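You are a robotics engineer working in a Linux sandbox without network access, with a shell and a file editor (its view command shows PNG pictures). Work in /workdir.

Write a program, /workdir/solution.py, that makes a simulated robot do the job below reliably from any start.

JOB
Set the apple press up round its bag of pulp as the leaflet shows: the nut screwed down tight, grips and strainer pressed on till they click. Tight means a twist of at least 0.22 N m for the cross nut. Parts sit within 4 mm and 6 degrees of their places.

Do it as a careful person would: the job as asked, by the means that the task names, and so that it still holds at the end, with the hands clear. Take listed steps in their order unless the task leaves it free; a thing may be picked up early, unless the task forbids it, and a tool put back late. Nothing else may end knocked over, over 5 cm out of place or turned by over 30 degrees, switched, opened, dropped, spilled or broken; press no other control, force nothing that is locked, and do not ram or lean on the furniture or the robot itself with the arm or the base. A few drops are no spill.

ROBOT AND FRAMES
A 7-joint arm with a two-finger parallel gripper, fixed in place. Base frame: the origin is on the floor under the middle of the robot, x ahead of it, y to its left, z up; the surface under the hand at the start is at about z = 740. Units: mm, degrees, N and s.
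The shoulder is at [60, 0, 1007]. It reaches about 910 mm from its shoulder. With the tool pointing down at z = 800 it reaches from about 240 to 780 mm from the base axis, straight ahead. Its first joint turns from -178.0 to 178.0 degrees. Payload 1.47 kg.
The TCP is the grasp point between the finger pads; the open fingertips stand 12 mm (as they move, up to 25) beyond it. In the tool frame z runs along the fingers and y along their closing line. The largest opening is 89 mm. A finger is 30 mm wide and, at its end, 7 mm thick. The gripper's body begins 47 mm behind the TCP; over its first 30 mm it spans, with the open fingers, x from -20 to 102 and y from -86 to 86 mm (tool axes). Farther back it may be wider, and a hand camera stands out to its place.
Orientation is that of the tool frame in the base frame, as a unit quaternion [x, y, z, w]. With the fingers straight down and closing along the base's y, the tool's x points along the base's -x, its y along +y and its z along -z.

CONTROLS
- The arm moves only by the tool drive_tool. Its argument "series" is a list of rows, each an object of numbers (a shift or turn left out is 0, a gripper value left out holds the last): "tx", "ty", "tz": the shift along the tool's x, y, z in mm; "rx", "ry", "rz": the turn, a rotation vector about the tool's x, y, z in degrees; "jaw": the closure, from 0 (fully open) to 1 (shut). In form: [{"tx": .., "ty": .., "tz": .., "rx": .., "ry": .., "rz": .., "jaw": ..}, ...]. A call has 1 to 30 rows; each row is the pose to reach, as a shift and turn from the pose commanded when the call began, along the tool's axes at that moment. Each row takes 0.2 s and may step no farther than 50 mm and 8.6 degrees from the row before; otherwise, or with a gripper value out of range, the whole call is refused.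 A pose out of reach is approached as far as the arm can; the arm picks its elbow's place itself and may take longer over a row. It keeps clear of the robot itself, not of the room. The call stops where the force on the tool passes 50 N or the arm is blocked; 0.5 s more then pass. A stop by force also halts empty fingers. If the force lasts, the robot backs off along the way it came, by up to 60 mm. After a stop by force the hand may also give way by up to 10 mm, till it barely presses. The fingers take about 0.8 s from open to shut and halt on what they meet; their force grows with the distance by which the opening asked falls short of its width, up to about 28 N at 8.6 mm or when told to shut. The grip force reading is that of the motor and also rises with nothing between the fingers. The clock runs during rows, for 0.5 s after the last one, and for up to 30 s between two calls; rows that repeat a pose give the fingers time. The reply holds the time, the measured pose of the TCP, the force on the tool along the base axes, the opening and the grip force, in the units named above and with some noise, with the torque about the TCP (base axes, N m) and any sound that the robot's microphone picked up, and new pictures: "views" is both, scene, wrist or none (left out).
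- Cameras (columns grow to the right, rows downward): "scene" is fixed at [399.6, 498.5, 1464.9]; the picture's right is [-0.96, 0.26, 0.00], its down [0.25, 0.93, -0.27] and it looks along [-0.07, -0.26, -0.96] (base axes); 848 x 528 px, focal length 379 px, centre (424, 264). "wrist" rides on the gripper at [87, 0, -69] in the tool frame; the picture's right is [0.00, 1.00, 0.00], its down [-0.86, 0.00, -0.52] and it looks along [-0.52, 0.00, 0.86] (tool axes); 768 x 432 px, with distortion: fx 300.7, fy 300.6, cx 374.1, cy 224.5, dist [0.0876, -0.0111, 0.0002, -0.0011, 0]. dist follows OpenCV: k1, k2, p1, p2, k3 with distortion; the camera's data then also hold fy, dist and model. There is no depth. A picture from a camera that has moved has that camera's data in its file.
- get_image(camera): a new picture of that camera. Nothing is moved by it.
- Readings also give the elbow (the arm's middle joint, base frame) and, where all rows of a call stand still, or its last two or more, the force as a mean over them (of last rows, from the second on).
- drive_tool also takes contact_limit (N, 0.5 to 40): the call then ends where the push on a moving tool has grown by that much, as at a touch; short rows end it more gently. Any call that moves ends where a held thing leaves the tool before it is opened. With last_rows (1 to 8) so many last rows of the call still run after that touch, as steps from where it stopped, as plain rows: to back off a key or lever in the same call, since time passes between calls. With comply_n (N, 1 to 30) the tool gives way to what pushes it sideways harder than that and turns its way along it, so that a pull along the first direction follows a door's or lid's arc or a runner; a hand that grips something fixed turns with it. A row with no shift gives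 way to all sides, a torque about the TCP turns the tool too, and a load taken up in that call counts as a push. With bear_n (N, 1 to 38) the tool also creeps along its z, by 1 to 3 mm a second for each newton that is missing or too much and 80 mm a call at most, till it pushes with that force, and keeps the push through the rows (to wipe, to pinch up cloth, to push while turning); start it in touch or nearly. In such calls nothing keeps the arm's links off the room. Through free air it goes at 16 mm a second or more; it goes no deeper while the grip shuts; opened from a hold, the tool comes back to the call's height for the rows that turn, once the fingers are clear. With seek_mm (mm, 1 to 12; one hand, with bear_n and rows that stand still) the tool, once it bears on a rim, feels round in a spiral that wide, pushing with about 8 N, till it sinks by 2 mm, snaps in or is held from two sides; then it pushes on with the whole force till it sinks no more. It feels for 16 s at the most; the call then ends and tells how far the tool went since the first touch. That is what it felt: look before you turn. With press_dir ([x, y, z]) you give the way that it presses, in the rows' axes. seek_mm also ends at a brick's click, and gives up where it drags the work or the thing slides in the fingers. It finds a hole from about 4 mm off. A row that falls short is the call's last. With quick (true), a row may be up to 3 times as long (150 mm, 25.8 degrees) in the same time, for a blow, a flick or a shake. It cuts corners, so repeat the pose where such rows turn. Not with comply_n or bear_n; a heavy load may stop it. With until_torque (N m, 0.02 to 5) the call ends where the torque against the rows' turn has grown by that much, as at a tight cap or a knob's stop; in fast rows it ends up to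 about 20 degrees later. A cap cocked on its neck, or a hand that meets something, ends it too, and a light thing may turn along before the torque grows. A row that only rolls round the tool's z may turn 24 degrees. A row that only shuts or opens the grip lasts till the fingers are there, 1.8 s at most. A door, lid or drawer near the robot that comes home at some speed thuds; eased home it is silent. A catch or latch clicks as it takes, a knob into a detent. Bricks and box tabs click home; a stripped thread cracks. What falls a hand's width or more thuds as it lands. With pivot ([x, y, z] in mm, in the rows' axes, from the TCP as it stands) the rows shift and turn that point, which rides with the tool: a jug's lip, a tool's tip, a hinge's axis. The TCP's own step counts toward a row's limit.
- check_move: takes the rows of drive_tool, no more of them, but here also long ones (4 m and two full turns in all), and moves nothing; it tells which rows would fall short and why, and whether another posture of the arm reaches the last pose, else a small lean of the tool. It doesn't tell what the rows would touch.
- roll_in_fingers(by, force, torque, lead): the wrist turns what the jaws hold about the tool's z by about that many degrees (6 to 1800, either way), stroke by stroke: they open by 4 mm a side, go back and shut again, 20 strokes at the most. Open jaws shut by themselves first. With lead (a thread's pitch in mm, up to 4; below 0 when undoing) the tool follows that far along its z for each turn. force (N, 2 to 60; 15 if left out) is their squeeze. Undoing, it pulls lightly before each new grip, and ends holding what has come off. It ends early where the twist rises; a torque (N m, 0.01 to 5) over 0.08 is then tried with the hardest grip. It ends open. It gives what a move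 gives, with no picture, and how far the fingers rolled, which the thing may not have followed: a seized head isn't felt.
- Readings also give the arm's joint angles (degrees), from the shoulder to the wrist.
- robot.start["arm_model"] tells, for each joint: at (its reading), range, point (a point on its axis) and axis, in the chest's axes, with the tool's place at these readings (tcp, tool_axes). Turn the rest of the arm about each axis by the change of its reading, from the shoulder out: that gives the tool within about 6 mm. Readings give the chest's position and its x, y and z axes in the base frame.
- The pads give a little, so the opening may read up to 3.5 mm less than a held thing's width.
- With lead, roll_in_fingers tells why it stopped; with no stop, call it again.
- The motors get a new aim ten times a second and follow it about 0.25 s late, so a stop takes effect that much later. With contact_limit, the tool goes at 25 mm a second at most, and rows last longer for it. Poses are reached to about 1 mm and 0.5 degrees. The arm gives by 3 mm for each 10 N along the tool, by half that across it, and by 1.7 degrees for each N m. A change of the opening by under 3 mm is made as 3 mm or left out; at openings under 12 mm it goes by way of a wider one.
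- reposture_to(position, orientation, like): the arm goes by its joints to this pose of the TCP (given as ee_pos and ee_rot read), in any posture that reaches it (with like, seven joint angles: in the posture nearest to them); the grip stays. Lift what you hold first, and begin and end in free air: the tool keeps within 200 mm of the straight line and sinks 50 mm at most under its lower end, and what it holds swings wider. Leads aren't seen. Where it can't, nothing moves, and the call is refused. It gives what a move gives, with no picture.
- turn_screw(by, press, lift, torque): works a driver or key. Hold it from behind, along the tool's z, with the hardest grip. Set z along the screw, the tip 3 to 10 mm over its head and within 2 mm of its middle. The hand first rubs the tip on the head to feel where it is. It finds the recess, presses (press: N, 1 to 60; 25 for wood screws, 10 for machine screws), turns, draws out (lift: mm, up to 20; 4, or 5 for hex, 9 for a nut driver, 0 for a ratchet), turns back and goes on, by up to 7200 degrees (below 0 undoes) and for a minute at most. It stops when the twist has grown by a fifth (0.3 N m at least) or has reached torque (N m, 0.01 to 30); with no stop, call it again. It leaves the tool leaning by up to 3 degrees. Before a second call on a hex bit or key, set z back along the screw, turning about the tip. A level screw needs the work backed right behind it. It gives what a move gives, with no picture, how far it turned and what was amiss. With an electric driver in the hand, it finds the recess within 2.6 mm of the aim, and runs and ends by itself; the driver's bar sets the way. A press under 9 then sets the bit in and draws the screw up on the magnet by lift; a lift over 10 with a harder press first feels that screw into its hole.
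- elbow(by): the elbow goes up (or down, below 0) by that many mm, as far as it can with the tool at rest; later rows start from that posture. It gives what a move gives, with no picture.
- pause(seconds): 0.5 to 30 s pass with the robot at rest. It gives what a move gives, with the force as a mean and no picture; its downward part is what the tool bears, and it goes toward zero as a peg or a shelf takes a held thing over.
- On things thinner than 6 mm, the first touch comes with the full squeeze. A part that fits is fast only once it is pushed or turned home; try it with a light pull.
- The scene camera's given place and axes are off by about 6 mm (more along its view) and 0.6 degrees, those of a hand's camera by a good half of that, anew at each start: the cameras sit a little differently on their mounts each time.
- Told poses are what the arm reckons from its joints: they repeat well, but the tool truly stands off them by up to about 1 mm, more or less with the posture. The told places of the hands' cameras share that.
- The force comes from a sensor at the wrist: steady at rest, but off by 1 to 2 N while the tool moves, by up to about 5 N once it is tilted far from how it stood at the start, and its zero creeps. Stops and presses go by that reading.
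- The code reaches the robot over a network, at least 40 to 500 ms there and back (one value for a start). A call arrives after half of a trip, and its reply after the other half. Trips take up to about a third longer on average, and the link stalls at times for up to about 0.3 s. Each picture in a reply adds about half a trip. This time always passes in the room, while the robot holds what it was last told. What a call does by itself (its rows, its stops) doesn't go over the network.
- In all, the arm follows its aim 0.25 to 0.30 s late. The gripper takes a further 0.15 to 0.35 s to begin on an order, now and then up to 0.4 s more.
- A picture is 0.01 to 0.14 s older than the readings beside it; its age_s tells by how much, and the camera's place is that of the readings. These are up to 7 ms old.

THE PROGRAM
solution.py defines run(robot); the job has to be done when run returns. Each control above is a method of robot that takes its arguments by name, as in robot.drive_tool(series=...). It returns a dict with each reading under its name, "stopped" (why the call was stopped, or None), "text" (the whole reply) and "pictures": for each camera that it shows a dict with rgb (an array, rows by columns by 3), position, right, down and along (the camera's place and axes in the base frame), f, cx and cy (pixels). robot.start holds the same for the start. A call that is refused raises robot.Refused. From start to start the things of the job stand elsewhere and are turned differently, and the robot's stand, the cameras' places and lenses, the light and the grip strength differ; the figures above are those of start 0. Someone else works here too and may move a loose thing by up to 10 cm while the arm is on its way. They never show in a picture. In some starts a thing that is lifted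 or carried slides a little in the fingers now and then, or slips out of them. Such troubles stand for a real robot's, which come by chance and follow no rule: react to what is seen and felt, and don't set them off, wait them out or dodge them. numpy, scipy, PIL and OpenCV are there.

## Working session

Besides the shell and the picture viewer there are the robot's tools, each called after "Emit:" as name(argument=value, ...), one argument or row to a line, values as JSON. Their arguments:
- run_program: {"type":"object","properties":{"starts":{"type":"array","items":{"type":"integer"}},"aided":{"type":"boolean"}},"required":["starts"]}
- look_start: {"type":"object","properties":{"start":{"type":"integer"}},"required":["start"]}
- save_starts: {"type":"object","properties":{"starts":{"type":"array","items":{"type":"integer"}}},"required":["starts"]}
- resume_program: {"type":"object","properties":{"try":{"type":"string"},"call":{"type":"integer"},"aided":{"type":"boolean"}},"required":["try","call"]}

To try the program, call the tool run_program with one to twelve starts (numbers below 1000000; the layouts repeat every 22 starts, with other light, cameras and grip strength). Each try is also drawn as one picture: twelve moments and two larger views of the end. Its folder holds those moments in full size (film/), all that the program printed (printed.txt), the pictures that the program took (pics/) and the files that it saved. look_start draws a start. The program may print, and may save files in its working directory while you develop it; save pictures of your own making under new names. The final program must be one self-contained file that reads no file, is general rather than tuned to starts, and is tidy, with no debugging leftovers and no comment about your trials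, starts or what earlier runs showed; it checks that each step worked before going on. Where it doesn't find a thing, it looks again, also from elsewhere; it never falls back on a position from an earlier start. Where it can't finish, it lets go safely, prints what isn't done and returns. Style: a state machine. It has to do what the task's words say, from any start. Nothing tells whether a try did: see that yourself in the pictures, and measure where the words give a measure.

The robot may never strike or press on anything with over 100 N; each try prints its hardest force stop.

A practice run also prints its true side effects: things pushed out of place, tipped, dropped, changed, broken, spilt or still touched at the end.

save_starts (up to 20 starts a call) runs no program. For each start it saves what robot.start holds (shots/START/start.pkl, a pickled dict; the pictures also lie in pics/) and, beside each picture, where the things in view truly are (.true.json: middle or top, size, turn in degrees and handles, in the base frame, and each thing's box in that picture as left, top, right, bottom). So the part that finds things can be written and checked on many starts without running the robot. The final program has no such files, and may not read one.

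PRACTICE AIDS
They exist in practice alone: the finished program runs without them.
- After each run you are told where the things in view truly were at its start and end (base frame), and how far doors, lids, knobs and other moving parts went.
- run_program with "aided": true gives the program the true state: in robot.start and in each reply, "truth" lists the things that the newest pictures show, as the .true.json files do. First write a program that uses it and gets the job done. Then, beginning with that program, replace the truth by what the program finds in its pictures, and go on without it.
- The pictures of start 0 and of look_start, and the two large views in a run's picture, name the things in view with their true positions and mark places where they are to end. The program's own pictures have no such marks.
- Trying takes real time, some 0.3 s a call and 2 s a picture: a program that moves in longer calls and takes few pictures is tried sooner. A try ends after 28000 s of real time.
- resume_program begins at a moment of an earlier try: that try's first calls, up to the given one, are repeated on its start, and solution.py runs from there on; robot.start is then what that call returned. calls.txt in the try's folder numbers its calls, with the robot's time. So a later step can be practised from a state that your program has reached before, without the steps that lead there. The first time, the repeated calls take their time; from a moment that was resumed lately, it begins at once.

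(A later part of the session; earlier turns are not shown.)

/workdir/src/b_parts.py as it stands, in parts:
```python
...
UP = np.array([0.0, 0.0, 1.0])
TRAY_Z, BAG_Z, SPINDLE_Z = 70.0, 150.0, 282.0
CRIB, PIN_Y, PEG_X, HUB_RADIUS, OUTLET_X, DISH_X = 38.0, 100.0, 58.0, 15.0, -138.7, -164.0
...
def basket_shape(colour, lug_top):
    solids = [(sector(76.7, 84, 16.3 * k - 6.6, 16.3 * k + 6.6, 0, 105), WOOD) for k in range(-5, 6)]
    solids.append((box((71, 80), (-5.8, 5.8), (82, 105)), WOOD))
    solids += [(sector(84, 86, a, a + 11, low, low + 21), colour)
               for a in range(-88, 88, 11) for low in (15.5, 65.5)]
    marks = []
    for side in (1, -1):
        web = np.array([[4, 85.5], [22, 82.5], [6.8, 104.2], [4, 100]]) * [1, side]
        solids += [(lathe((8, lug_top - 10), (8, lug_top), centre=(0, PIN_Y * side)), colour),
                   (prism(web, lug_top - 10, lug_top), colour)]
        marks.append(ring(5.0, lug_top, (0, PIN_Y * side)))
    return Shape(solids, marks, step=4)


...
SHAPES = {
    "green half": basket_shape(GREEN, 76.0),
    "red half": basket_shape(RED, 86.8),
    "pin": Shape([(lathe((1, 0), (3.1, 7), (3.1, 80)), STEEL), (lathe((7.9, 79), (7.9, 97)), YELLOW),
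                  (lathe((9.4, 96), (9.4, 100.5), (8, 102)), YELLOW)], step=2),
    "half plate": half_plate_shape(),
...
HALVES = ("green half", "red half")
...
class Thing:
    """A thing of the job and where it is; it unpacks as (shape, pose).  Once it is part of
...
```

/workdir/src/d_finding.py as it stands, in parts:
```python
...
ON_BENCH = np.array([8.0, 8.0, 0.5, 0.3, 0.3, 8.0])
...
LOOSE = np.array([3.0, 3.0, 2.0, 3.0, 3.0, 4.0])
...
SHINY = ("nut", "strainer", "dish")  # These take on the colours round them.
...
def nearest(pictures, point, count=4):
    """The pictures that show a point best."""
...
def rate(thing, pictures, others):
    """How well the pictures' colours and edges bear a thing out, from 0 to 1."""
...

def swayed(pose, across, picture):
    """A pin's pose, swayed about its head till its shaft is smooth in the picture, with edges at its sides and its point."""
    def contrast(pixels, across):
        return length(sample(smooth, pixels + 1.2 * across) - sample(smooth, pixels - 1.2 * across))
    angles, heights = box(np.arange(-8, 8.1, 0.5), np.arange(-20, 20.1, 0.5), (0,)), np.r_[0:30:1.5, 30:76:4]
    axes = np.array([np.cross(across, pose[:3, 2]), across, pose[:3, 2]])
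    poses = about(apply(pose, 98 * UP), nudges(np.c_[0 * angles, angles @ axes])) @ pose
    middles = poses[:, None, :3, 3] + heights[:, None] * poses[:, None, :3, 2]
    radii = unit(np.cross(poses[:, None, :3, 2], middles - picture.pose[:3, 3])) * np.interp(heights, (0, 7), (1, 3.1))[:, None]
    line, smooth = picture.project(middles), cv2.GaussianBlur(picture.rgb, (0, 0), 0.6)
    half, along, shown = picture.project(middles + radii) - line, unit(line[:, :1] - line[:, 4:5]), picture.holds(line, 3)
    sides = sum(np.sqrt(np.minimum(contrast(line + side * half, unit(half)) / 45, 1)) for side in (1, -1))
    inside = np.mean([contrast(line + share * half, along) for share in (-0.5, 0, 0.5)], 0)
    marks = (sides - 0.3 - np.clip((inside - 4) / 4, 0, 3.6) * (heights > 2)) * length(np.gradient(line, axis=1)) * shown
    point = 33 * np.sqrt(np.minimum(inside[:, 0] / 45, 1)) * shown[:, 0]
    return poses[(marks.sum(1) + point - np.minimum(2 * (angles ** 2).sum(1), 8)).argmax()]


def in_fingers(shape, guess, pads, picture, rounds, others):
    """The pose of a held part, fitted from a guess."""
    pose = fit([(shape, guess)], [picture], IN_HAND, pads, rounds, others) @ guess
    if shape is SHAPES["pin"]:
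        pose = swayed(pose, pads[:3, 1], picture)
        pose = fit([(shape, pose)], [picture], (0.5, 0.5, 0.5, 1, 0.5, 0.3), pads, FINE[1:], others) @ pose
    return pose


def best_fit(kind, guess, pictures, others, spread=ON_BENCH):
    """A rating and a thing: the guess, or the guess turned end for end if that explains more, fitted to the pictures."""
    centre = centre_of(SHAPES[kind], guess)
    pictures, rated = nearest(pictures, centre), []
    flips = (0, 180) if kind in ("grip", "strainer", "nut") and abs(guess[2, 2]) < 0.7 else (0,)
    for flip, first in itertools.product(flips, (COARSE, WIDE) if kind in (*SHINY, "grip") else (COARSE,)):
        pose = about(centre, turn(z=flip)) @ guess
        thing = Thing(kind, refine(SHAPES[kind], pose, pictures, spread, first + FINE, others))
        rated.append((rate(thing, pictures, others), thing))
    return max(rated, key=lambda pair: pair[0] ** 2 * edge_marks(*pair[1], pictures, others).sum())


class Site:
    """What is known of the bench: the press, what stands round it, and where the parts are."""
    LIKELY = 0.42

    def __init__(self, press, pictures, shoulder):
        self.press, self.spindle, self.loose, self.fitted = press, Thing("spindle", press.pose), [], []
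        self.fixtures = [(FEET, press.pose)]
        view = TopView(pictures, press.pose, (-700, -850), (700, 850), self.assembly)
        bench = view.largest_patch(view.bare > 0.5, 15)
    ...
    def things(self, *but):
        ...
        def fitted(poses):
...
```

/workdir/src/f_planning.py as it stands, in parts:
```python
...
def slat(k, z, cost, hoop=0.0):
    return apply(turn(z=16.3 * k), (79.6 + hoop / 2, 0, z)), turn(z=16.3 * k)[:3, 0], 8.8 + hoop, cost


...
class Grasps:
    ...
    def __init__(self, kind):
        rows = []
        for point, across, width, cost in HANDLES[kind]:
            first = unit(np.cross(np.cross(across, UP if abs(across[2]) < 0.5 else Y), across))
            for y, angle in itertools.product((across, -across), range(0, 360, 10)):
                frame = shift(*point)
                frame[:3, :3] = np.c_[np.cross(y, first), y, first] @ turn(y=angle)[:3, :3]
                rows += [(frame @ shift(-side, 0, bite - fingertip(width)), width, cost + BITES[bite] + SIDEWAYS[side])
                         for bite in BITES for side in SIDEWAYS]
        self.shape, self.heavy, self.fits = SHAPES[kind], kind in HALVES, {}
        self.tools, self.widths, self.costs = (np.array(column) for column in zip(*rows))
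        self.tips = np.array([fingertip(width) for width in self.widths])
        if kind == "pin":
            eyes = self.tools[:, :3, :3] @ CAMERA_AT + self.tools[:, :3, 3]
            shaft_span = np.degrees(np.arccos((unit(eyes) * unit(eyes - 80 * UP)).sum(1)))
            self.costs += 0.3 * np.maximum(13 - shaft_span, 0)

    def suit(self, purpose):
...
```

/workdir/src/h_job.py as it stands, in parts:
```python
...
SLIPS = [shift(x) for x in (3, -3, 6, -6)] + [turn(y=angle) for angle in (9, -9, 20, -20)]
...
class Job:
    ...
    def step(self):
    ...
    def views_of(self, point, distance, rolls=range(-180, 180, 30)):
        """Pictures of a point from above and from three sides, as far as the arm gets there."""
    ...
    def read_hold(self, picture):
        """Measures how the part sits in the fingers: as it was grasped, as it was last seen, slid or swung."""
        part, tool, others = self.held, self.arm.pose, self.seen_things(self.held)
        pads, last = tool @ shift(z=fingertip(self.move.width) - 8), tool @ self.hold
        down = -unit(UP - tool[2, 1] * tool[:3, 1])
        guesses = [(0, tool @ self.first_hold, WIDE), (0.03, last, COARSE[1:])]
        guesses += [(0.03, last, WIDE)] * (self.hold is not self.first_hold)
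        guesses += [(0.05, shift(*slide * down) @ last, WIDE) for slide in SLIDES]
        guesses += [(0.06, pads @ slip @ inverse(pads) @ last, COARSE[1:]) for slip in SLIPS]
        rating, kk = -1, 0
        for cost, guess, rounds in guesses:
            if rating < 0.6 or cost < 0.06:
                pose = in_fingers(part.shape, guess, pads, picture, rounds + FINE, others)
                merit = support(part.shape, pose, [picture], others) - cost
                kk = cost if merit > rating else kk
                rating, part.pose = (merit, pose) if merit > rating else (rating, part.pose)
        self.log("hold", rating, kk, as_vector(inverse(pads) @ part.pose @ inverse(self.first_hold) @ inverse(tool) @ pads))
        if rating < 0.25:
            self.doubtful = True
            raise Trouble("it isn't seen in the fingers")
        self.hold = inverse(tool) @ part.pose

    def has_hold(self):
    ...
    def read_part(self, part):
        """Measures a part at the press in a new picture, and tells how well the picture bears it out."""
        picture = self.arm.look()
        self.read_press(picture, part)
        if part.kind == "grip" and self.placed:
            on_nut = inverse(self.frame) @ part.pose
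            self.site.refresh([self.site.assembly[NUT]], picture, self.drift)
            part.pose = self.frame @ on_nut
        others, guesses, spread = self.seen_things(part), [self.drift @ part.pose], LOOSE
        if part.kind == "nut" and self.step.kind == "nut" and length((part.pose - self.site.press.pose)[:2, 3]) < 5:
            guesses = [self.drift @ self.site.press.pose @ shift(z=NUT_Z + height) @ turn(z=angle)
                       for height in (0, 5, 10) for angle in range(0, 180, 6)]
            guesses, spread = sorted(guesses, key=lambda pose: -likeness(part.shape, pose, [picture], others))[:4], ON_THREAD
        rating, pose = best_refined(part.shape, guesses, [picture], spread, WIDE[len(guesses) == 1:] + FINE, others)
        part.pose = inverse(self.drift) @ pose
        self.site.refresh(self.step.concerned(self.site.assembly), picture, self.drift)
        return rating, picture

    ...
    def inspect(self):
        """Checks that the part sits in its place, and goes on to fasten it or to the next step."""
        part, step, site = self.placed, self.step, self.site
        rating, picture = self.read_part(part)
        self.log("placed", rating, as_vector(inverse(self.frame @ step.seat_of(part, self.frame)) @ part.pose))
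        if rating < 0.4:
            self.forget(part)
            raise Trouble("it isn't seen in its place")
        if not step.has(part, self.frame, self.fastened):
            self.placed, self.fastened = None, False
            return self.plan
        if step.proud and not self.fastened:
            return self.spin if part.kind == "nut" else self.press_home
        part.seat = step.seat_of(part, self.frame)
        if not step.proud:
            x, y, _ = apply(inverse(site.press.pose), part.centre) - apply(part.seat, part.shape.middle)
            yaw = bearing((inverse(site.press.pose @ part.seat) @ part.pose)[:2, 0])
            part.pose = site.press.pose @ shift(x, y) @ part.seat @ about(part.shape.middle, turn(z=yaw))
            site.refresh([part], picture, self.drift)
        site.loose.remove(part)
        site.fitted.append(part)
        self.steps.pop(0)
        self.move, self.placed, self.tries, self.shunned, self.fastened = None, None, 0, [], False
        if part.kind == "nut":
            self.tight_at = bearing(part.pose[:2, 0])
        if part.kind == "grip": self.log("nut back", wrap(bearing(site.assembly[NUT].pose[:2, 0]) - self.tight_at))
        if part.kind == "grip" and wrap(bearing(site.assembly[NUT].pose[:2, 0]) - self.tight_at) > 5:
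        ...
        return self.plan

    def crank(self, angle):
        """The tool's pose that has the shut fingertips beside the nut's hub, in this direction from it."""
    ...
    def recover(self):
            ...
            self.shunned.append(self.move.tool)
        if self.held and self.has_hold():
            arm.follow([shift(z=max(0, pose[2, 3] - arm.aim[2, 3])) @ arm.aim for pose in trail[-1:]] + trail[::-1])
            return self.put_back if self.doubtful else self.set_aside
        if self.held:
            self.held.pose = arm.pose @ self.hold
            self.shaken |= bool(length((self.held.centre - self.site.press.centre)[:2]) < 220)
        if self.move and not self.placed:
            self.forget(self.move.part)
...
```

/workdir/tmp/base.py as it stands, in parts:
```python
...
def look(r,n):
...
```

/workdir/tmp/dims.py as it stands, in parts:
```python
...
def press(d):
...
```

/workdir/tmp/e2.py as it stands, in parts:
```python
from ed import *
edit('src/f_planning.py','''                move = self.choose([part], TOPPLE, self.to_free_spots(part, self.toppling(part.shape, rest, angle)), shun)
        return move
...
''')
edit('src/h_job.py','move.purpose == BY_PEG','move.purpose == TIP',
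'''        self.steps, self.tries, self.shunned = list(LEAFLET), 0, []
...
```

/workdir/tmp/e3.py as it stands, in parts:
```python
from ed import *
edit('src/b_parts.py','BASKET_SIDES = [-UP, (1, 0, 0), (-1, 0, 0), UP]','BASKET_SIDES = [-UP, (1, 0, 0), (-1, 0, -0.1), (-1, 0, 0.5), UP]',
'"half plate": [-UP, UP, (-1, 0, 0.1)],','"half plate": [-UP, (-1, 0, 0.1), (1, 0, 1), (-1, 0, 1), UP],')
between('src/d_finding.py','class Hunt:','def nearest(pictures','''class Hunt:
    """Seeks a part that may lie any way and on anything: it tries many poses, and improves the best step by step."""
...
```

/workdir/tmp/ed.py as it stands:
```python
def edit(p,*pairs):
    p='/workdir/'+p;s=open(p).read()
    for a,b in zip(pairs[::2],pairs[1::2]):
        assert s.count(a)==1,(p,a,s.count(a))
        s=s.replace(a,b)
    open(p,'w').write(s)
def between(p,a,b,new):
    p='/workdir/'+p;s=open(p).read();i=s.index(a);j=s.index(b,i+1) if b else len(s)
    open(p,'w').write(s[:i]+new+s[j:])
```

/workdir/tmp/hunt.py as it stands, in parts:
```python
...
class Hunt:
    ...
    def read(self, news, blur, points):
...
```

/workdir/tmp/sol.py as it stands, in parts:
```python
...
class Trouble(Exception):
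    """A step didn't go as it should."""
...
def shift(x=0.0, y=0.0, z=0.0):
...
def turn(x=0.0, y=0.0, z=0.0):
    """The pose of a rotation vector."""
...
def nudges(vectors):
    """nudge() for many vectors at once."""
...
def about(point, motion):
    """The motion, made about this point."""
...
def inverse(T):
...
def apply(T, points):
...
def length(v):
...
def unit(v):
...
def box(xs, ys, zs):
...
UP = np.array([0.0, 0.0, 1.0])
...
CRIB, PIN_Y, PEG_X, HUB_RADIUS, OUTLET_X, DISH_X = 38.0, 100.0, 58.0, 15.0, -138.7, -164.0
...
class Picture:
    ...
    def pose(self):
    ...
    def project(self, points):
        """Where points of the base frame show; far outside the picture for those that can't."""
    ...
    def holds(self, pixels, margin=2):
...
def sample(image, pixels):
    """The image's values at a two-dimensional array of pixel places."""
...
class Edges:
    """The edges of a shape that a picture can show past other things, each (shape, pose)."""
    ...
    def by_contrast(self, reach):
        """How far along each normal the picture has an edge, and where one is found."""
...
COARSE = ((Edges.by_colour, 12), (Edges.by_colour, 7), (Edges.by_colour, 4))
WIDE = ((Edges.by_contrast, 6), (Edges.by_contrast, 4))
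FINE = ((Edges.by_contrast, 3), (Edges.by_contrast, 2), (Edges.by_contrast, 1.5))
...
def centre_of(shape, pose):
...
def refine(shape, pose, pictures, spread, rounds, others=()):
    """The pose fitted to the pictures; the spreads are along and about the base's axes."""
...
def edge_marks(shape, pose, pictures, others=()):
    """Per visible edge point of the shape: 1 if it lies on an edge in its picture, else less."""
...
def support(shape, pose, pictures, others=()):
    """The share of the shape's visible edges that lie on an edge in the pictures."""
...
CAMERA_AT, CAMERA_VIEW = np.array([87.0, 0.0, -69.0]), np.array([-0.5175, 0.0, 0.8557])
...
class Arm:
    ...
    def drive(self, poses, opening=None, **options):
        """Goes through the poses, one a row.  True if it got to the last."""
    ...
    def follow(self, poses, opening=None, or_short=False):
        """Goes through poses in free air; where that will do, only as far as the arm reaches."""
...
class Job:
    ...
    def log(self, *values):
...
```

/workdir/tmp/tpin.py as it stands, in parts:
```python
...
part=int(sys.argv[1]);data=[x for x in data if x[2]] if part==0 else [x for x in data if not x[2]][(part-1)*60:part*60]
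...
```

View /workdir/tmp/a.png

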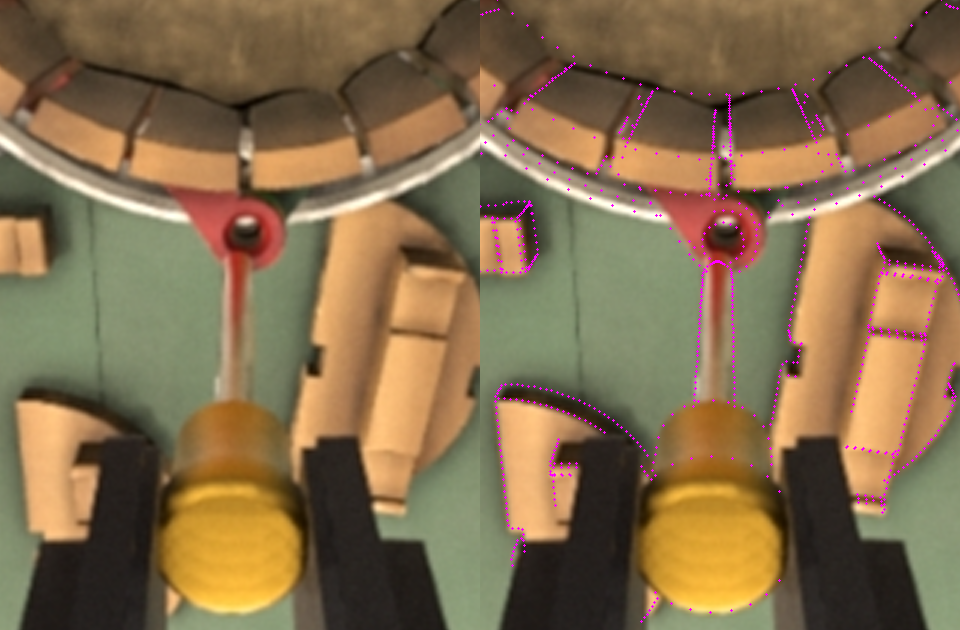

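```bash
cd /workdir/tmp && python3 - <<'E'
from ed import *
between('src/d_finding.py','def swayed(','def in_fingers(','''def swayed(pose, across, picture):
    """A pin's pose, swayed about its head till its shaft is smooth in the picture, with edges at its sides and its point."""
    def contrast(share, way):
        return length(sample(smooth, line + share * half + 1.2 * way) - sample(smooth, line + share * half - 1.2 * way))
    angles, heights = box(np.arange(-8, 8.1, 0.5), np.arange(-26, 26.1, 0.5), (0,)), np.r_[0:30:1.5, 30:76:4]
    axes = np.array([np.cross(across, pose[:3, 2]), across, pose[:3, 2]])
    poses = about(apply(pose, 98 * UP), nudges(np.c_[0 * angles, angles @ axes])) @ pose
    middles = poses[:, None, :3, 3] + heights[:, None] * poses[:, None, :3, 2]
    radii = unit(np.cross(poses[:, None, :3, 2], middles - picture.pose[:3, 3])) * np.interp(heights, (0, 7), (1, 3.1))[:, None]
    line, smooth = picture.project(middles), cv2.GaussianBlur(picture.rgb, (0, 0), 0.6)
    half, along, shown = picture.project(middles + radii) - line, unit(line[:, :1] - line[:, 4:5]), picture.holds(line, 3)
    sides = sum(np.sqrt(np.minimum(contrast(side, unit(half)) / 65, 1)) for side in (1, -1))
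    breaks, streaks = (np.mean([contrast(share, way) for share in (-0.5, 0, 0.5)], 0) for way in (along, unit(half)))
    marks = sides - 0.1 - np.clip(0.73 * (breaks - 2 - 0.22 * streaks), 0, 5.5) * (heights > 2)
    merits = (marks * length(np.gradient(line, axis=1)) * shown).sum(1) + 30 * np.sqrt(np.minimum(breaks / 65, 1) * shown)[:, 0]
    return poses[(merits - np.minimum(3 * (angles ** 2).sum(1), 10)).argmax()]


''')
edit('src/h_job.py','''        guesses += [(0.06, pads @ slip @ inverse(pads) @ last, COARSE[1:]) for slip in SLIPS]
''','''        guesses += [(0.06, pads @ slip @ inverse(pads) @ last, COARSE[1:]) for slip in SLIPS if part.kind != "pin"]
''')
E
(OMP_NUM_THREADS=1 python3 tpin.py 0 > o0.txt & OMP_NUM_THREADS=1 python3 tpin.py 2 >/dev/null; wait;  cat o0.txt; python3 -c "
import cv2,numpy as np
cv2.imwrite('a.png',cv2.resize(np.vstack([cv2.imread(f'p{k}.png') for k in (0,2)]),None,fx=.72,fy=.72,interpolation=cv2.INTER_AREA))")
```

```text
034_start105 478 [-1.2  0.2  2.  -2.5] 0.33 0.03 [-0.8 -0.1 -0.1  0.1  3.3  0.2]
034_start105 495 [-0.9 -0.2  2.  -0.7] 0.6 0 [-0.5 -0.   1.  -0.8 -0.9  0.4]
034_start105 533 [-6.7 -0.3  6.9 -5.2] 0.56 0.05 [-2.   0.1  4.8 -1.4 -5.5  1.1]
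034_start105 537 [-1.1  0.2 -0.6  2.9] 0.79 0 [-0.6  0.1  1.1 -1.7  1.8  1.4]
035_start116 198 [ 0.3 -0.2 -0.7  3.1] 0.58 0 [ 0.1 -0.1  0.6  0.8  2.4 -1.6]
035_start116 206 [-1.1  0.6 -0.9  3.2] 0.5 0 [-0.6 -0.1  0.5  0.7  2.3 -1.6]
035_start118 203 [-1.4  0.5  0.2  2.3] 0.67 0.03 [-2.1  0.   0.2  0.1 -0.4  0.1]
035_start121 587 [-2.7 -0.4  2.9  3.6] 0.73 0.05 [-6.2 -0.1  3.8 -0.4  6.6  0.7]
035_start121 591 [-2.3 -0.3  2.6  3.5] 0.71 0.03 [-6.   0.1  3.5 -0.7  6.6  0.9]
035_start121 632 [-0.5  0.2 -0.9  2.6] 0.78 0 [-0.4 -0.1 -0.6  0.1 -2.4 -1.3]
035_start123 123 [-0.6 -0.8  3.3  1.1] 0.67 0.05 [-1.8 -0.   2.8 -1.4  1.7 -0.4]
035_start123 183 [-0.4 -1.7 -1.7 -0.7] 0.53 0.05 [ 1.2  0.2 -3.6 -0.3 -1.2 -0.5]
035_start123 190 [-0.5 -0.6 -0.5  2.7] 0.69 0 [-0.4 -0.2 -0.5  0.1  0.6 -0.2]
mean [-0.3  -0.21  0.43  0.42] rms [1.14 0.5  1.27 1.43] max [6.73 1.67 6.88 5.17]
```

View /workdir/tmp/a.png

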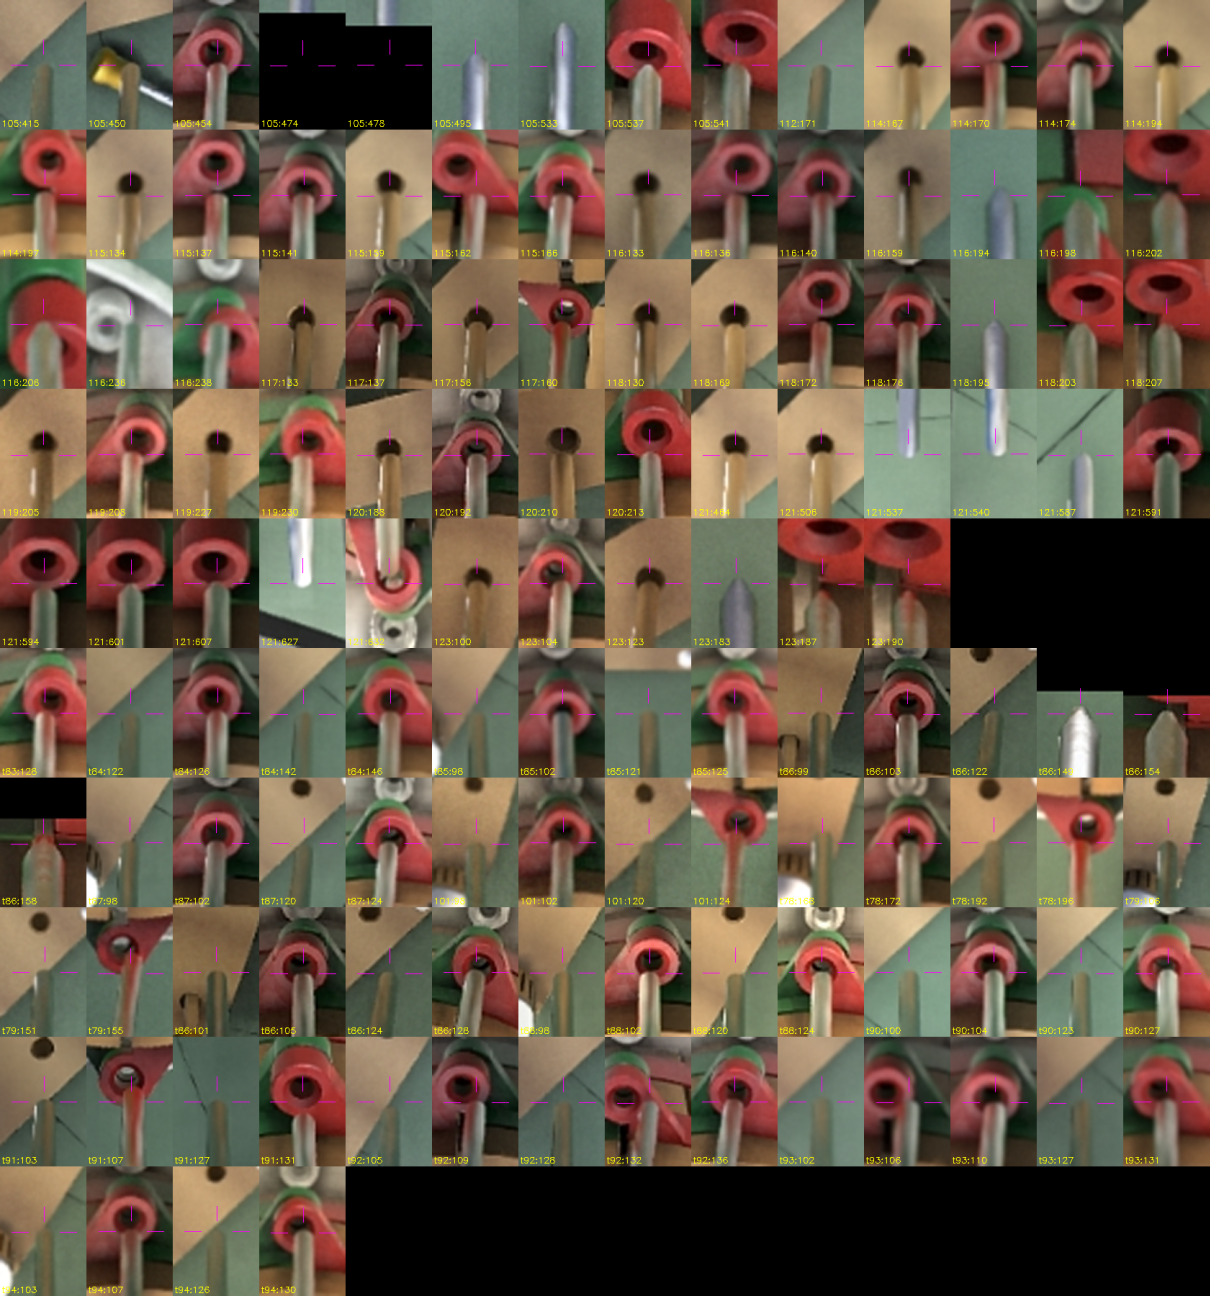

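```bash
cd /workdir/tmp && python3 - <<'E'
from ed import *
between('src/d_finding.py','def best_fit(','class Site:','''def twins(kind, pose):
    """The pose and those that are easily taken for it: a slat further round, leaning a little, or end for end."""
    if kind in HALVES:
        return [pose @ turn(z=SLAT * k) for k in (0, 1, -1)]
    if kind == "pin" and pose[2, 2] > 0.7:
        return [pose] + [pose @ about(90 * UP, turn(*turn(z=way)[:3, 0] * 9)) for way in range(0, 360, 45)]
    flips = (0, 180) if kind in ("grip", "strainer", "nut") and abs(pose[2, 2]) < 0.7 else (0,)
    return [about(centre_of(SHAPES[kind], pose), turn(z=flip)) @ pose for flip in flips]


def best_fit(kind, guess, pictures, others, spread=ON_BENCH):
    """A rating and a thing: the guess, or a twin of it that explains more, fitted to the pictures."""
    pictures, rated = nearest(pictures, centre_of(SHAPES[kind], guess)), []
    for pose, first in itertools.product(twins(kind, guess), (COARSE, WIDE) if kind in (*SHINY, "grip") else (COARSE,)):
        thing = Thing(kind, refine(SHAPES[kind], pose, pictures, spread, first + FINE, others))
        rated.append((rate(thing, pictures, others), thing))
    return max(rated, key=lambda pair: pair[0] ** 2 * edge_marks(*pair[1], pictures, others).sum())


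''')
edit('src/b_parts.py','16.3 * k - 6.6, 16.3 * k + 6.6','SLAT * k - 6.6, SLAT * k + 6.6','TRAY_Z, BAG_Z, SPINDLE_Z = 70.0, 150.0, 282.0','TRAY_Z, BAG_Z, SPINDLE_Z, SLAT = 70.0, 150.0, 282.0, 16.3')
edit('src/f_planning.py','apply(turn(z=16.3 * k), (79.6 + hoop / 2, 0, z)), turn(z=16.3 * k)','apply(turn(z=SLAT * k), (79.6 + hoop / 2, 0, z)), turn(z=SLAT * k)',
'''            self.costs += 0.3 * np.maximum(13 - shaft_span, 0)
''','''            off_centre = np.degrees(np.arccos(-(unit(eyes) * (self.tools[:, :3, :3] @ unit(CAMERA_VIEW))).sum(1)))
            self.costs += 0.3 * (np.maximum(13 - shaft_span, 0) + np.maximum(off_centre - 26, 0))
''')
E
grep -n "CAMERA_VIEW" ../src/*.py | head -3
cat > t2.py <<'E'
from base import *
import re
# multi-view sets that show pins at the press
sets=[]
for rd in sorted(glob.glob('/workdir/runs/03[3-5]*')):
    txt=open(rd+'/log.txt').read()
    for m in re.finditer(r'look (\d+)\n(?:      drive.*\n)*\s+look (\d+)\n(?:      drive.*\n)*\s+look (\d+)\n(?:      drive.*\n)*\s+look (\d+)\n\s+hunt [a-z ]+ \[([-\d. ]+)\]',txt):
        sets.append((os.path.basename(rd),[int(m[k]) for k in (1,2,3,4)],np.array(m[5].split(),float)))
for r,ns,spot in sets:
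    if spot[2]<830: continue
    ds=[look(r,n) for n in ns];site=ds[0]['site'];P=site.press.pose
    for y in (100,-100):
        t=[t for d in ds for t in d['truth'] if t['name']=='basket pin' and length(apply(inverse(P),np.array(t['centre']))-[0,y,128])<25]
        if not t: continue
        old=[p for p in site.fitted+site.loose if p.kind=='pin' and length(apply(inverse(P),p.centre)-[0,y,128])<25]
        rating,th=best_fit('pin',P@shift(0,y,77.5),[d['pic'] for d in ds],site.things(*old),LOOSE)
        print(r,ns[0],y,round(rating,2),apply(inverse(P),th.centre),round(np.degrees(np.arccos(th.pose[2,2])),1),'TRUE',apply(inverse(P),np.array(t[0]['centre'])),t[0]['tilt'])
E
time OMP_NUM_THREADS=1 python3 t2.py
```

```text
../src/e_arm.py:10:CAMERA_AT, CAMERA_VIEW = np.array([87.0, 0.0, -69.0]), np.array([-0.5175, 0.0, 0.8557])
../src/e_arm.py:15:    return shift(*target) @ tool_down(heading, pitch) @ turn(*roll * CAMERA_VIEW) @ shift(*-(CAMERA_AT + distance * CAMERA_VIEW))
../src/f_planning.py:58:            off_centre = np.degrees(np.arccos(-(unit(eyes) * (self.tools[:, :3, :3] @ unit(CAMERA_VIEW))).sum(1)))
034_start105 507 100 0.69 [ -0.04  99.89 129.07] 0.5 TRUE [ -0.23 100.03 128.84] 0
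034_start105 641 100 0.69 [  5.65  99.13 129.5 ] 7.3 TRUE [ -0.23  99.03 128.84] 0
034_start105 641 -100 0.72 [  1.33 -99.09 128.66] 0.3 TRUE [  0.51 -98.97 128.84] 0
035_start116 217 100 0.54 [  4.39 105.21 128.85] 7.1 TRUE [  0.75 100.05 128.54] 1
035_start116 217 -100 0.68 [  -0.56 -109.61  129.69] 3.8 TRUE [   0.5  -112.95  129.54] 9
035_start116 735 100 0.66 [ -6.03 105.48 129.22] 8.2 TRUE [ -2.25 100.06 128.54] 1
035_start116 735 -100 0.65 [  -5.11 -108.98  130.49] 8.4 TRUE [  -2.5  -112.94  129.54] 8
035_start116 809 100 0.66 [ -7.74  98.37 129.19] 7.1 TRUE [ -2.25 100.06 128.54] 1
035_start116 809 -100 0.69 [   1.98 -110.5   128.94] 4.3 TRUE [  -2.5  -112.94  129.54] 8
035_start116 823 100 0.65 [ -4.41 102.13 129.35] 3.8 TRUE [ -2.25 100.06 128.54] 1
035_start116 823 -100 0.7 [   2.05 -110.65  129.4 ] 4.4 TRUE [  -2.5  -112.94  129.54] 8
035_start116 839 100 0.66 [ -5.35 100.7  128.96] 4.8 TRUE [ -2.25 100.06 128.54] 1
035_start116 839 -100 0.69 [   2.23 -110.42  129.21] 4.4 TRUE [  -2.5  -112.94  129.54] 8
035_start116 853 100 0.63 [ -6.56 100.38 128.89] 5.4 TRUE [ -2.25 100.06 128.54] 1
035_start116 853 -100 0.69 [   0.9  -111.85  129.79] 5.5 TRUE [  -2.5  -112.94  129.54] 8
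035_start116 867 100 0.64 [ -0.28 106.24 128.88] 7.7 TRUE [ -2.25 100.06 128.54] 1
035_start116 867 -100 0.69 [   2.01 -110.46  129.46] 4.2 TRUE [  -2.5  -112.94  129.54] 8
035_start116 881 100 0.63 [ -7.9   99.33 129.02] 7.3 TRUE [ -2.25 100.06 128.54] 1
035_start116 881 -100 0.68 [   0.17 -112.4   129.82] 6.6 TRUE [  -2.5  -112.94  129.54] 8
035_start116 895 100 0.64 [ -8.11  98.51 129.38] 7.7 TRUE [ -2.25 100.06 128.54] 1
035_start116 895 -100 0.68 [   2.25 -110.51  129.39] 4.5 TRUE [  -2.5  -112.94  129.54] 8
035_start116 933 100 0.65 [  1.06 105.89 128.67] 7.8 TRUE [ -2.25 100.06 128.54] 1
035_start116 933 -100 0.68 [   2.03 -110.5   129.52] 4.2 TRUE [  -2.5  -112.94  129.54] 8
real	1m10.595s
user	1m7.831s
sys	0m2.291s
```

```bash
cd /workdir/tmp && python3 - <<'E'
s=open('t2.py').read()
a=s.index("        rating,th=");s=s[:a]+'''        pics=[d['pic'] for d in ds];oth=site.things(*old);S=SHAPES['pin'];g=P@shift(0,y,77.5);o=''
        for rounds in (WIDE+FINE,COARSE+FINE):
            p=refine(S,g,pics,LOOSE,rounds,oth)
            o+=f" | {support(S,p,pics,oth):.2f} {apply(inverse(P)@p,S.middle)} {np.degrees(np.arccos(p[2,2])):.1f}"
        sh=[]
        for pic in pics:
            e=Edges(pic,S,g,oth);off,f=e.by_contrast(2);k=e.points[:,2]<70;sh.append(f'{(f*np.exp(-(off/1.2)**2))[k].sum():.0f}/{k.sum()}')
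        print(r[-3:],ns[0],y,o,'T',t[0]['tilt'],sh)
'''
open('t2.py','w').write(s)
E
OMP_NUM_THREADS=1 python3 t2.py;  OMP_NUM_THREADS=1 python3 v.py 035_start116 217:270,130,500,320,2 220:270,130,500,320,2 223:270,130,500,320,2 226:270,130,500,320,2
```

```text
105 507 100  | 0.70 [ -0.08  99.92 128.94] 0.5 | 0.69 [ -0.04  99.89 129.07] 0.5 T 0 ['0/0', '33/39', '1/23', '18/20']
105 641 100  | 0.69 [ -0.14 100.23 128.52] 1.0 | 0.72 [  0.14  99.02 129.23] 0.3 T 0 ['0/0', '0/0', '0/0', '0/0']
105 641 -100  | 0.78 [  1.31 -99.08 128.67] 0.2 | 0.79 [  1.33 -99.09 128.66] 0.3 T 0 ['0/1', '0/0', '20/33', '20/35']
116 217 100  | 0.69 [  0.66 100.5  128.66] 0.9 | 0.70 [  0.67 100.48 128.66] 0.9 T 1 ['0/0', '0/0', '0/0', '0/0']
116 217 -100  | 0.47 [   0.04 -100.92  128.61] 1.6 | 0.60 [  -0.57 -103.16  129.26] 3.9 T 9 ['0/0', '12/18', '22/37', '19/36']
116 735 100  | 0.70 [ -1.29 100.15 128.57] 1.4 | 0.70 [ -1.29 100.15 128.58] 1.4 T 1 ['13/19', '25/35', '0/1', '14/20']
116 735 -100  | 0.43 [  -0.08 -100.22  128.49] 2.0 | 0.62 [  -0.34 -105.52  129.79] 2.0 T 8 ['10/14', '0/0', '0/0', '13/32']
116 809 100  | 0.61 [ -2.05 101.04 128.48] 1.1 | 0.61 [ -1.17 100.84 128.49] 1.9 T 1 ['2/3', '12/19', '0/0', '9/12']
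116 809 -100  | 0.49 [   1.7  -103.8   128.58] 1.9 | 0.57 [  -0.36 -106.95  129.  ] 1.7 T 8 ['6/13', '0/0', '14/33', '9/37']
116 823 100  | 0.62 [ -2.24 100.73 128.98] 1.3 | 0.61 [ -1.75 100.55 128.96] 1.6 T 1 ['2/14', '14/22', '0/0', '14/20']
116 823 -100  | 0.51 [  -0.02 -103.71  129.95] 2.7 | 0.58 [   1.26 -106.01  128.93] 2.0 T 8 ['3/14', '0/0', '5/32', '8/38']
116 839 100  | 0.65 [ -3.28 100.22 128.62] 0.6 | 0.65 [ -3.24 100.19 128.63] 0.6 T 1 ['2/14', '9/22', '0/0', '13/19']
116 839 -100  | 0.55 [   0.47 -104.76  129.2 ] 2.7 | 0.57 [   0.12 -105.63  128.97] 2.3 T 8 ['4/14', '0/0', '10/32', '12/38']
116 853 100  | 0.61 [ -1.94 100.74 128.61] 1.7 | 0.61 [ -1.88 100.76 128.58] 1.8 T 1 ['1/14', '15/22', '0/0', '12/19']
116 853 -100  | 0.49 [  -1.66 -102.6   129.58] 5.5 | 0.62 [   0.12 -105.87  129.42] 2.4 T 8 ['6/14', '0/0', '7/32', '8/38']
116 867 100  | 0.64 [ -3.15 100.14 128.75] 0.5 | 0.58 [ -1.68  99.71 128.67] 1.6 T 1 ['1/14', '12/22', '0/0', '15/20']
116 867 -100  | 0.54 [   0.94 -102.25  129.67] 5.6 | 0.59 [   0.21 -105.16  129.28] 2.8 T 8 ['6/14', '0/0', '12/32', '13/38']
116 881 100  | 0.57 [ -2.28 100.02 128.44] 0.5 | 0.59 [ -1.5   99.77 128.47] 1.4 T 1 ['1/14', '12/22', '0/0', '13/19']
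116 881 -100  | 0.43 [  -0.19 -102.09  128.63] 2.0 | 0.59 [   0.12 -106.46  128.89] 1.5 T 8 ['6/14', '0/0', '9/31', '17/38']
116 895 100  | 0.64 [ -2.16 101.21 128.59] 1.6 | 0.62 [ -1.67 100.92 128.88] 1.8 T 1 ['1/14', '11/22', '0/0', '15/20']
116 895 -100  | 0.49 [  -0.35 -102.73  128.89] 3.0 | 0.56 [   0.   -106.03  129.12] 2.0 T 8 ['7/14', '0/0', '10/31', '17/38']
116 933 100  | 0.60 [ -2.52 100.58 128.81] 0.2 | 0.62 [ -1.46  99.81 128.89] 1.6 T 1 ['1/12', '13/22', '0/0', '10/19']
116 933 -100  | 0.51 [   1.87 -103.24  129.27] 4.7 | 0.60 [   0.3  -105.73  129.14] 2.1 T 8 ['2/14', '0/0', '4/32', '16/38']
```

View /workdir/tmp/a.png

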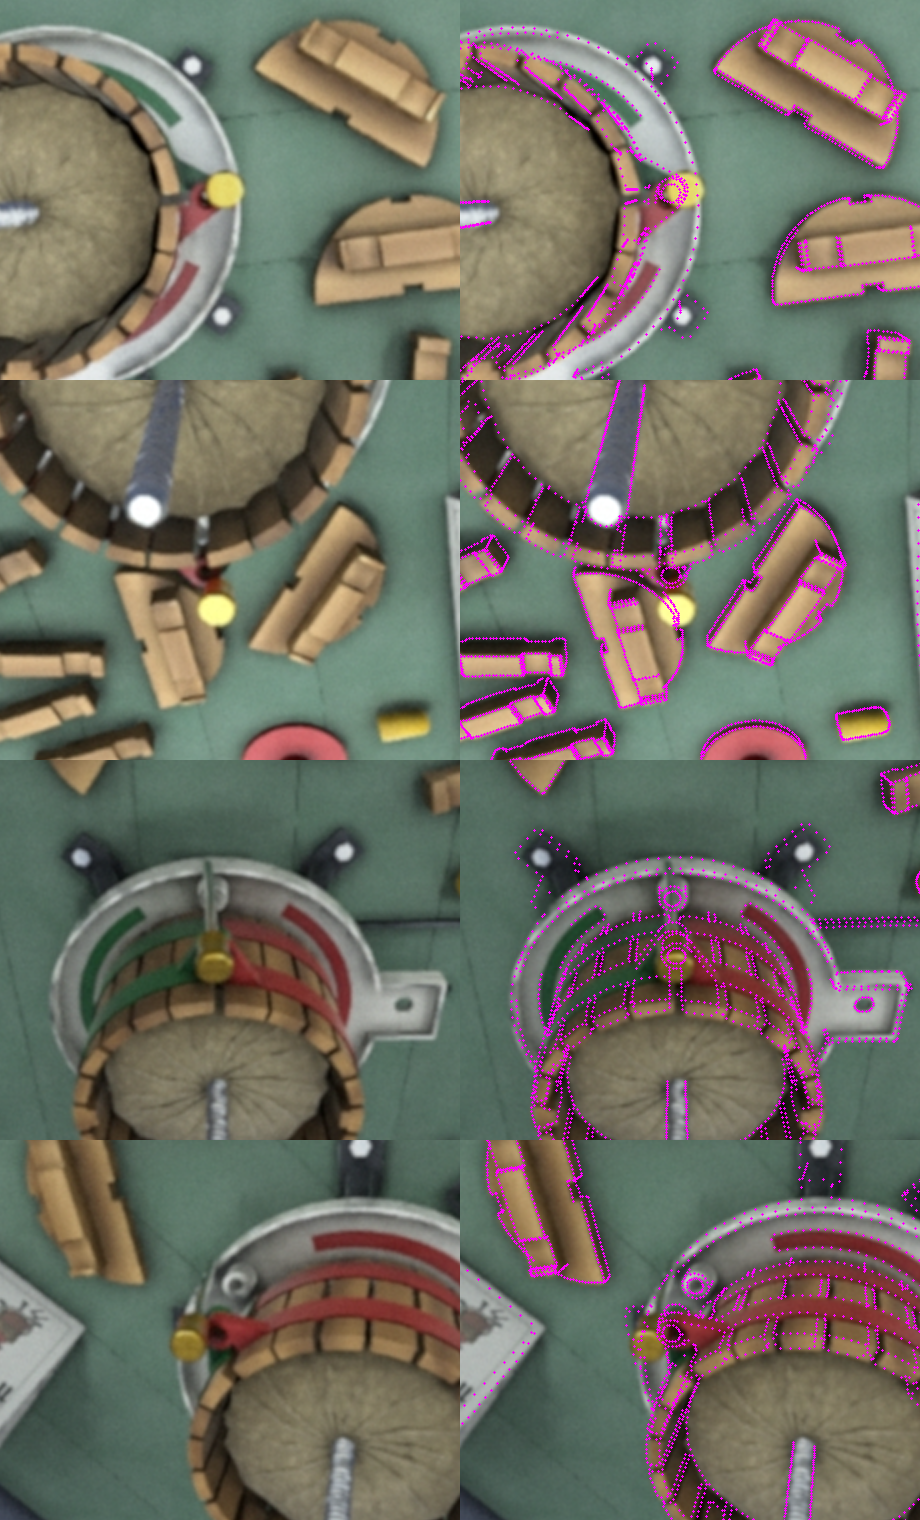

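```bash
cd /workdir/tmp && python3 - <<'E'
from ed import *
edit('src/d_finding.py','''    if kind == "pin" and pose[2, 2] > 0.7:
        return [pose] + [pose @ about(90 * UP, turn(*turn(z=way)[:3, 0] * 9)) for way in range(0, 360, 45)]
''','','a slat further round, leaning a little, or end for end','a slat further round, or end for end')
edit('src/f_planning.py','unit(CAMERA_VIEW)','CAMERA_VIEW')
s=open('t2.py').read()
a=s.index("        pics=[d['pic']");s=s[:a]+'''        pics=[d['pic'] for d in ds];oth=site.things(*old);S=SHAPES['pin'];g=P@shift(0,y,77.5)
        rt,th=best_fit('pin',g,pics,oth,LOOSE);o=''
        for h in site.fitted[:2]:
            rh,hh=best_fit(h.kind,h.pose,pics,site.things(h),LOOSE)
            q=apply(inverse(hh.pose)@th.pose,85*UP);o+=f' {rh:.2f} {np.array([q[0],abs(q[1])-100])} {apply(inverse(P),hh.centre)[:2]}'
        print(r[-3:],ns[0],y,round(rt,2),o,'T',t[0]['tilt'])
'''
open('t2.py','w').write(s)
E
OMP_NUM_THREADS=1 python3 t2.py
```

```text
105 507 100 0.69  0.63 [ 0.68 -1.29] [39.64  1.77] 0.68 [ 0.93 -1.67] [-38.46   1.4 ] T 0
105 641 100 0.75  0.63 [ 1.6  -0.88] [37.33  0.29] 0.64 [ 1.16 -1.09] [-38.05   0.32] T 0
105 641 -100 0.72  0.63 [ 0.74 -0.8 ] [37.33  0.29] 0.64 [-0.65 -0.59] [-38.05   0.32] T 0
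116 217 100 0.54  0.63 [0.54 0.4 ] [38.26 -0.04] 0.56 [-0.08 -1.18] [-41.02   3.  ] T 1
116 217 -100 0.67  0.63 [0.92 5.97] [38.26 -0.04] 0.56 [-4.33  7.51] [-41.02   3.  ] T 9
116 735 100 0.72  0.60 [-0.73 -1.47] [39.    2.47] 0.60 [-0.71 -0.85] [-43.94   2.23] T 1
116 735 -100 0.65  0.60 [0.52 8.06] [39.    2.47] 0.60 [-7.35  7.34] [-43.94   2.23] T 8
116 809 100 0.68  0.55 [-1.3  -1.44] [37.05  2.95] 0.60 [-1.4  -0.32] [-49.11   2.36] T 1
116 809 -100 0.64  0.55 [1.6  9.13] [37.05  2.95] 0.60 [-8.14  7.97] [-49.11   2.36] T 8
116 823 100 0.67  0.56 [-2.47 -1.93] [38.39  2.53] 0.60 [-1.25 -0.92] [-49.42   2.26] T 1
116 823 -100 0.67  0.56 [1.99 9.1 ] [38.39  2.53] 0.60 [-8.69  8.03] [-49.42   2.26] T 8
116 839 100 0.69  0.55 [-2.39 -1.8 ] [38.31  3.93] 0.60 [-0.81 -0.3 ] [-49.58   2.  ] T 1
116 839 -100 0.64  0.55 [1.34 8.81] [38.31  3.93] 0.60 [-8.54  7.43] [-49.58   2.  ] T 8
116 853 100 0.66  0.54 [-3.33 -2.01] [37.6   3.79] 0.61 [-1.   -0.53] [-49.46   2.01] T 1
116 853 -100 0.68  0.54 [2.03 8.98] [37.6   3.79] 0.61 [-8.51  7.78] [-49.46   2.01] T 8
116 867 100 0.65  0.56 [-2.41 -1.76] [37.71  2.69] 0.60 [-0.77 -0.4 ] [-49.32   2.29] T 1
116 867 -100 0.66  0.56 [2.4 8.6] [37.71  2.69] 0.60 [-9.14  7.18] [-49.32   2.29] T 8
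116 881 100 0.67  0.55 [-1.68 -1.85] [37.34  3.38] 0.60 [-1.29 -0.21] [-49.41   2.16] T 1
116 881 -100 0.64  0.55 [2.4  9.08] [37.34  3.38] 0.60 [-8.8   7.49] [-49.41   2.16] T 8
116 895 100 0.68  0.55 [-2.16 -1.63] [38.62  2.74] 0.61 [-1.22 -0.28] [-49.46   1.94] T 1
116 895 -100 0.64  0.55 [1.43 8.77] [38.62  2.74] 0.61 [-8.79  7.37] [-49.46   1.94] T 8
116 933 100 0.66  0.55 [-2.21 -1.89] [37.91  3.55] 0.59 [-1.58 -0.47] [-49.35   2.12] T 1
116 933 -100 0.66  0.55 [2.04 8.81] [37.91  3.55] 0.59 [-8.25  7.53] [-49.35   2.12] T 8
```

```bash
cd /workdir/tmp && python3 - <<'E'
from ed import *
edit('src/h_job.py','''        if step.proud and not self.fastened:
''','''        if part.kind == "pin":
            self.check_pin(part, picture)
        if step.proud and not self.fastened:
''','''    def crank(self, angle):''','''    def check_pin(self, pin, picture):
        """Checks from all round that a pin is in line with the lugs: seen from one side, it might hang beside them."""
        site, pictures, parts = self.site, [picture, *self.views_of(pin.centre, 330)], [pin, *self.site.fitted[:2]]
        poses = [best_fit(part.kind, part.pose, pictures, site.things(part), LOOSE)[1].pose for part in parts]
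        necks = [apply(inverse(half) @ poses[0], 85 * UP) for half in poses[1:]]
        self.log("necks", *[np.array([x, abs(y) - PIN_Y]) for x, y, _ in necks])
        if max(np.hypot(x, abs(y) - PIN_Y) for x, y, _ in necks) > 6:
            for part, pose in zip(parts, poses):
                part.pose = pose
            self.shaken = True
            raise Trouble("it isn't through the lugs")

    def crank(self, angle):''',
'''        if self.held and self.has_hold():
            arm.follow([shift(z=max(0, pose''','''        if self.held:
            self.shaken |= bool(length((arm.pose @ self.hold - self.site.press.pose)[:2, 3]) < 220)
        if self.held and self.has_hold():
            arm.follow([shift(z=max(0, pose''',
'''            self.held.pose = arm.pose @ self.hold
            self.shaken |= bool(length((self.held.centre - self.site.press.centre)[:2]) < 220)
''','''            self.held.pose = arm.pose @ self.hold
''',
'''        if part.kind == "nut" and self.step.kind == "nut" and length(''','''        if part.kind in HALVES:
            guesses = [best_fit(part.kind, guesses[0], [picture], others, LOOSE)[1].pose, *guesses]
        if part.kind == "nut" and self.step.kind == "nut" and length(''')
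E
cd ..; ./lg 035_start116 700 830 600
```

```text
carry #701: | low way 43
line_up #703: | look 704 | hold 0.79 0 [-0.74 0.02 0.02 -0.00 0.52 -0.05]
lower #707: | lowered 0 0.12 True [0.00 0.00]
plan #710: | plan grip fit it 2.89 [400.3 286.4 751.4] [3.8 -0.0 25.6] [0.94 -0.34]
approach #710: | look 714 | seen 0.86 [-1.0 3.0 0.1]
grasp #714: | grasp 23.30 24.00 [0.09 0.15 -0.47 -0.05 0.23 -0.13] [-0.3 -1.4 0.6]
lift #719: | lifted 23.30 [-0.4 -1.1 0.2] [0.19 -0.07 -0.02] | look 722 | hold 0.84 0 [-0.12 -0.07 0.06 -0.00 0.12 -0.12]
carry #722: | drive_tool.heard: thud | INJECT grip far=550 at [410.4 115.3 966.6] press [-124.9 67.5 227.1] | TROUBLE it left the fingers
search #731: | look 735 | look 738 | look 741 | look 744 | hunt grip [419.0 116.5 1009.8] [417.  28. 757.] [0.96 0.14 0.23] [12.85  0.68 70.94  0.2   1.11  0.  ] [418.  28. 760.] [0.91 0.25 0.32] [12.58  0.69 67.28  0.19  1.99  0.  ] | searched [] | ADOPT grip [417.4 27.9 757.2] up [0.96 0.14 0.23] tilt 77 NO TRUTH
plan #744: | plan grip shift it on the bench 1.07 [661.2 -334.2 751.4] [6.5 -0.0 36.3] [0.98 0.17]
approach #744: | look 747 | seen 0.88 [-0.53 -0.32 0.09]
grasp #747: | grasp 23.70 24.00 [0.19 -0.40 0.71 -0.23 -0.03 -0.01] [0.0 -1.3 0.9]
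lift #753: | lifted 23.70 [-0.2 -1.1 0.4] [0.18 -0.01 0.06] | look 756 | hold 0.83 0 [-0.62 0.03 -0.44 0.02 0.01 -0.24]
carry #756: | low way 58
line_up #758: | look 759 | hold 0.79 0 [-0.80 0.03 -0.51 -0.01 0.35 -0.01]
lower #762: | lowered 0 -0.14 True [0.00 0.00]
plan #765: | plan grip fit it 3.16 [401.1 -293.6 751.4] [-2.1 0.0 18.3] [0.77 -0.64]
approach #765: | look 769 | seen 0.87 [-2.2 2.1 0.1]
grasp #769: | grasp 23.30 24.00 [0.39 0.68 0.26 0.08 -0.05 0.16] [0.7 -0.9 1.6]
lift #775: | lifted 23.30 [-0.10 -1.00 0.30] [0.17 -0.04 -0.03] | look 778 | hold 0.79 0 [-1.2 -0.1 0.3 0.2 -0.5 0.1]
carry #778: | low way 62
line_up #780: | look 781 | hold 0.82 0 [-0.33 -0.02 -0.41 0.10 -0.57 0.12] | press [-0.31 0.36 0.52 -0.05 0.04 0.37] | frame [0.0 -0.3 260.5 0.3 0.6 144.2] [-0.01 -0.21 0.00 -0.00 -0.00 -0.22]
lower #784: | lowered 0 0.37 True [0.00 0.00]
inspect #787: | look 788 | press [-0.37 0.26 0.60 -0.01 0.01 0.29] | placed 0.70 [-0.9 0.1 1.8 0.3 0.0 -0.0]
press_home #788: | look 792 | press [-0.50 -0.44 -0.50 -0.02 0.17 0.46] | touch [0.4 0.1 1.2] [-0.3 -1.1 1.2] | drive_tool.heard: snap | pushed [-0.4 -0.1 -8.8] [-0.26 0.28 -0.13] [-1.7 -1.7 14.2] snap
inspect #803: | look 804 | press [-0.58 -0.59 -0.75 -0.04 0.11 0.38] | placed 0.84 [-0.6 0.4 1.6 0.6 -0.5 0.0] | nut back -0.04
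plan #804: | TROUBLE no grasp fits
search #806: | look 809 | look 812 | look 815 | look 818 | hunt grip [417.4 27.9 1034.9] [403.  31. 757.] [ 0.81 -0.56 -0.19] [ 40.15   0.72 132.17   0.39   3.46   0.  ] [403.  31. 757.] [ 0.97  0.17 -0.16] [ 39.16   0.71 132.22   0.38   3.89   0.  ] | searched [] | ADOPT grip [402.6 30.8 757.4] up [0.81 -0.56 -0.19] tilt 101 NO TRUTH
plan #818: | TROUBLE no grasp fits
search #820: | look 823 | look 826 | look 829 | look 832 | hunt grip [402.6 30.8 1034.9] [403.  30. 759.] [ 0.84 -0.53 -0.09] [ 45.12   0.73 140.48   0.41   6.08   0.  ] [403.  30. 756.] [ 0.69 -0.72 -0.07] [ 44.01   0.72 140.05   0.4    4.02   0.  ] | searched [] | ADOPT grip [402.7 30.1 758.6] up [0.84 -0.53 -0.09] tilt 95 NO TRUTH
```

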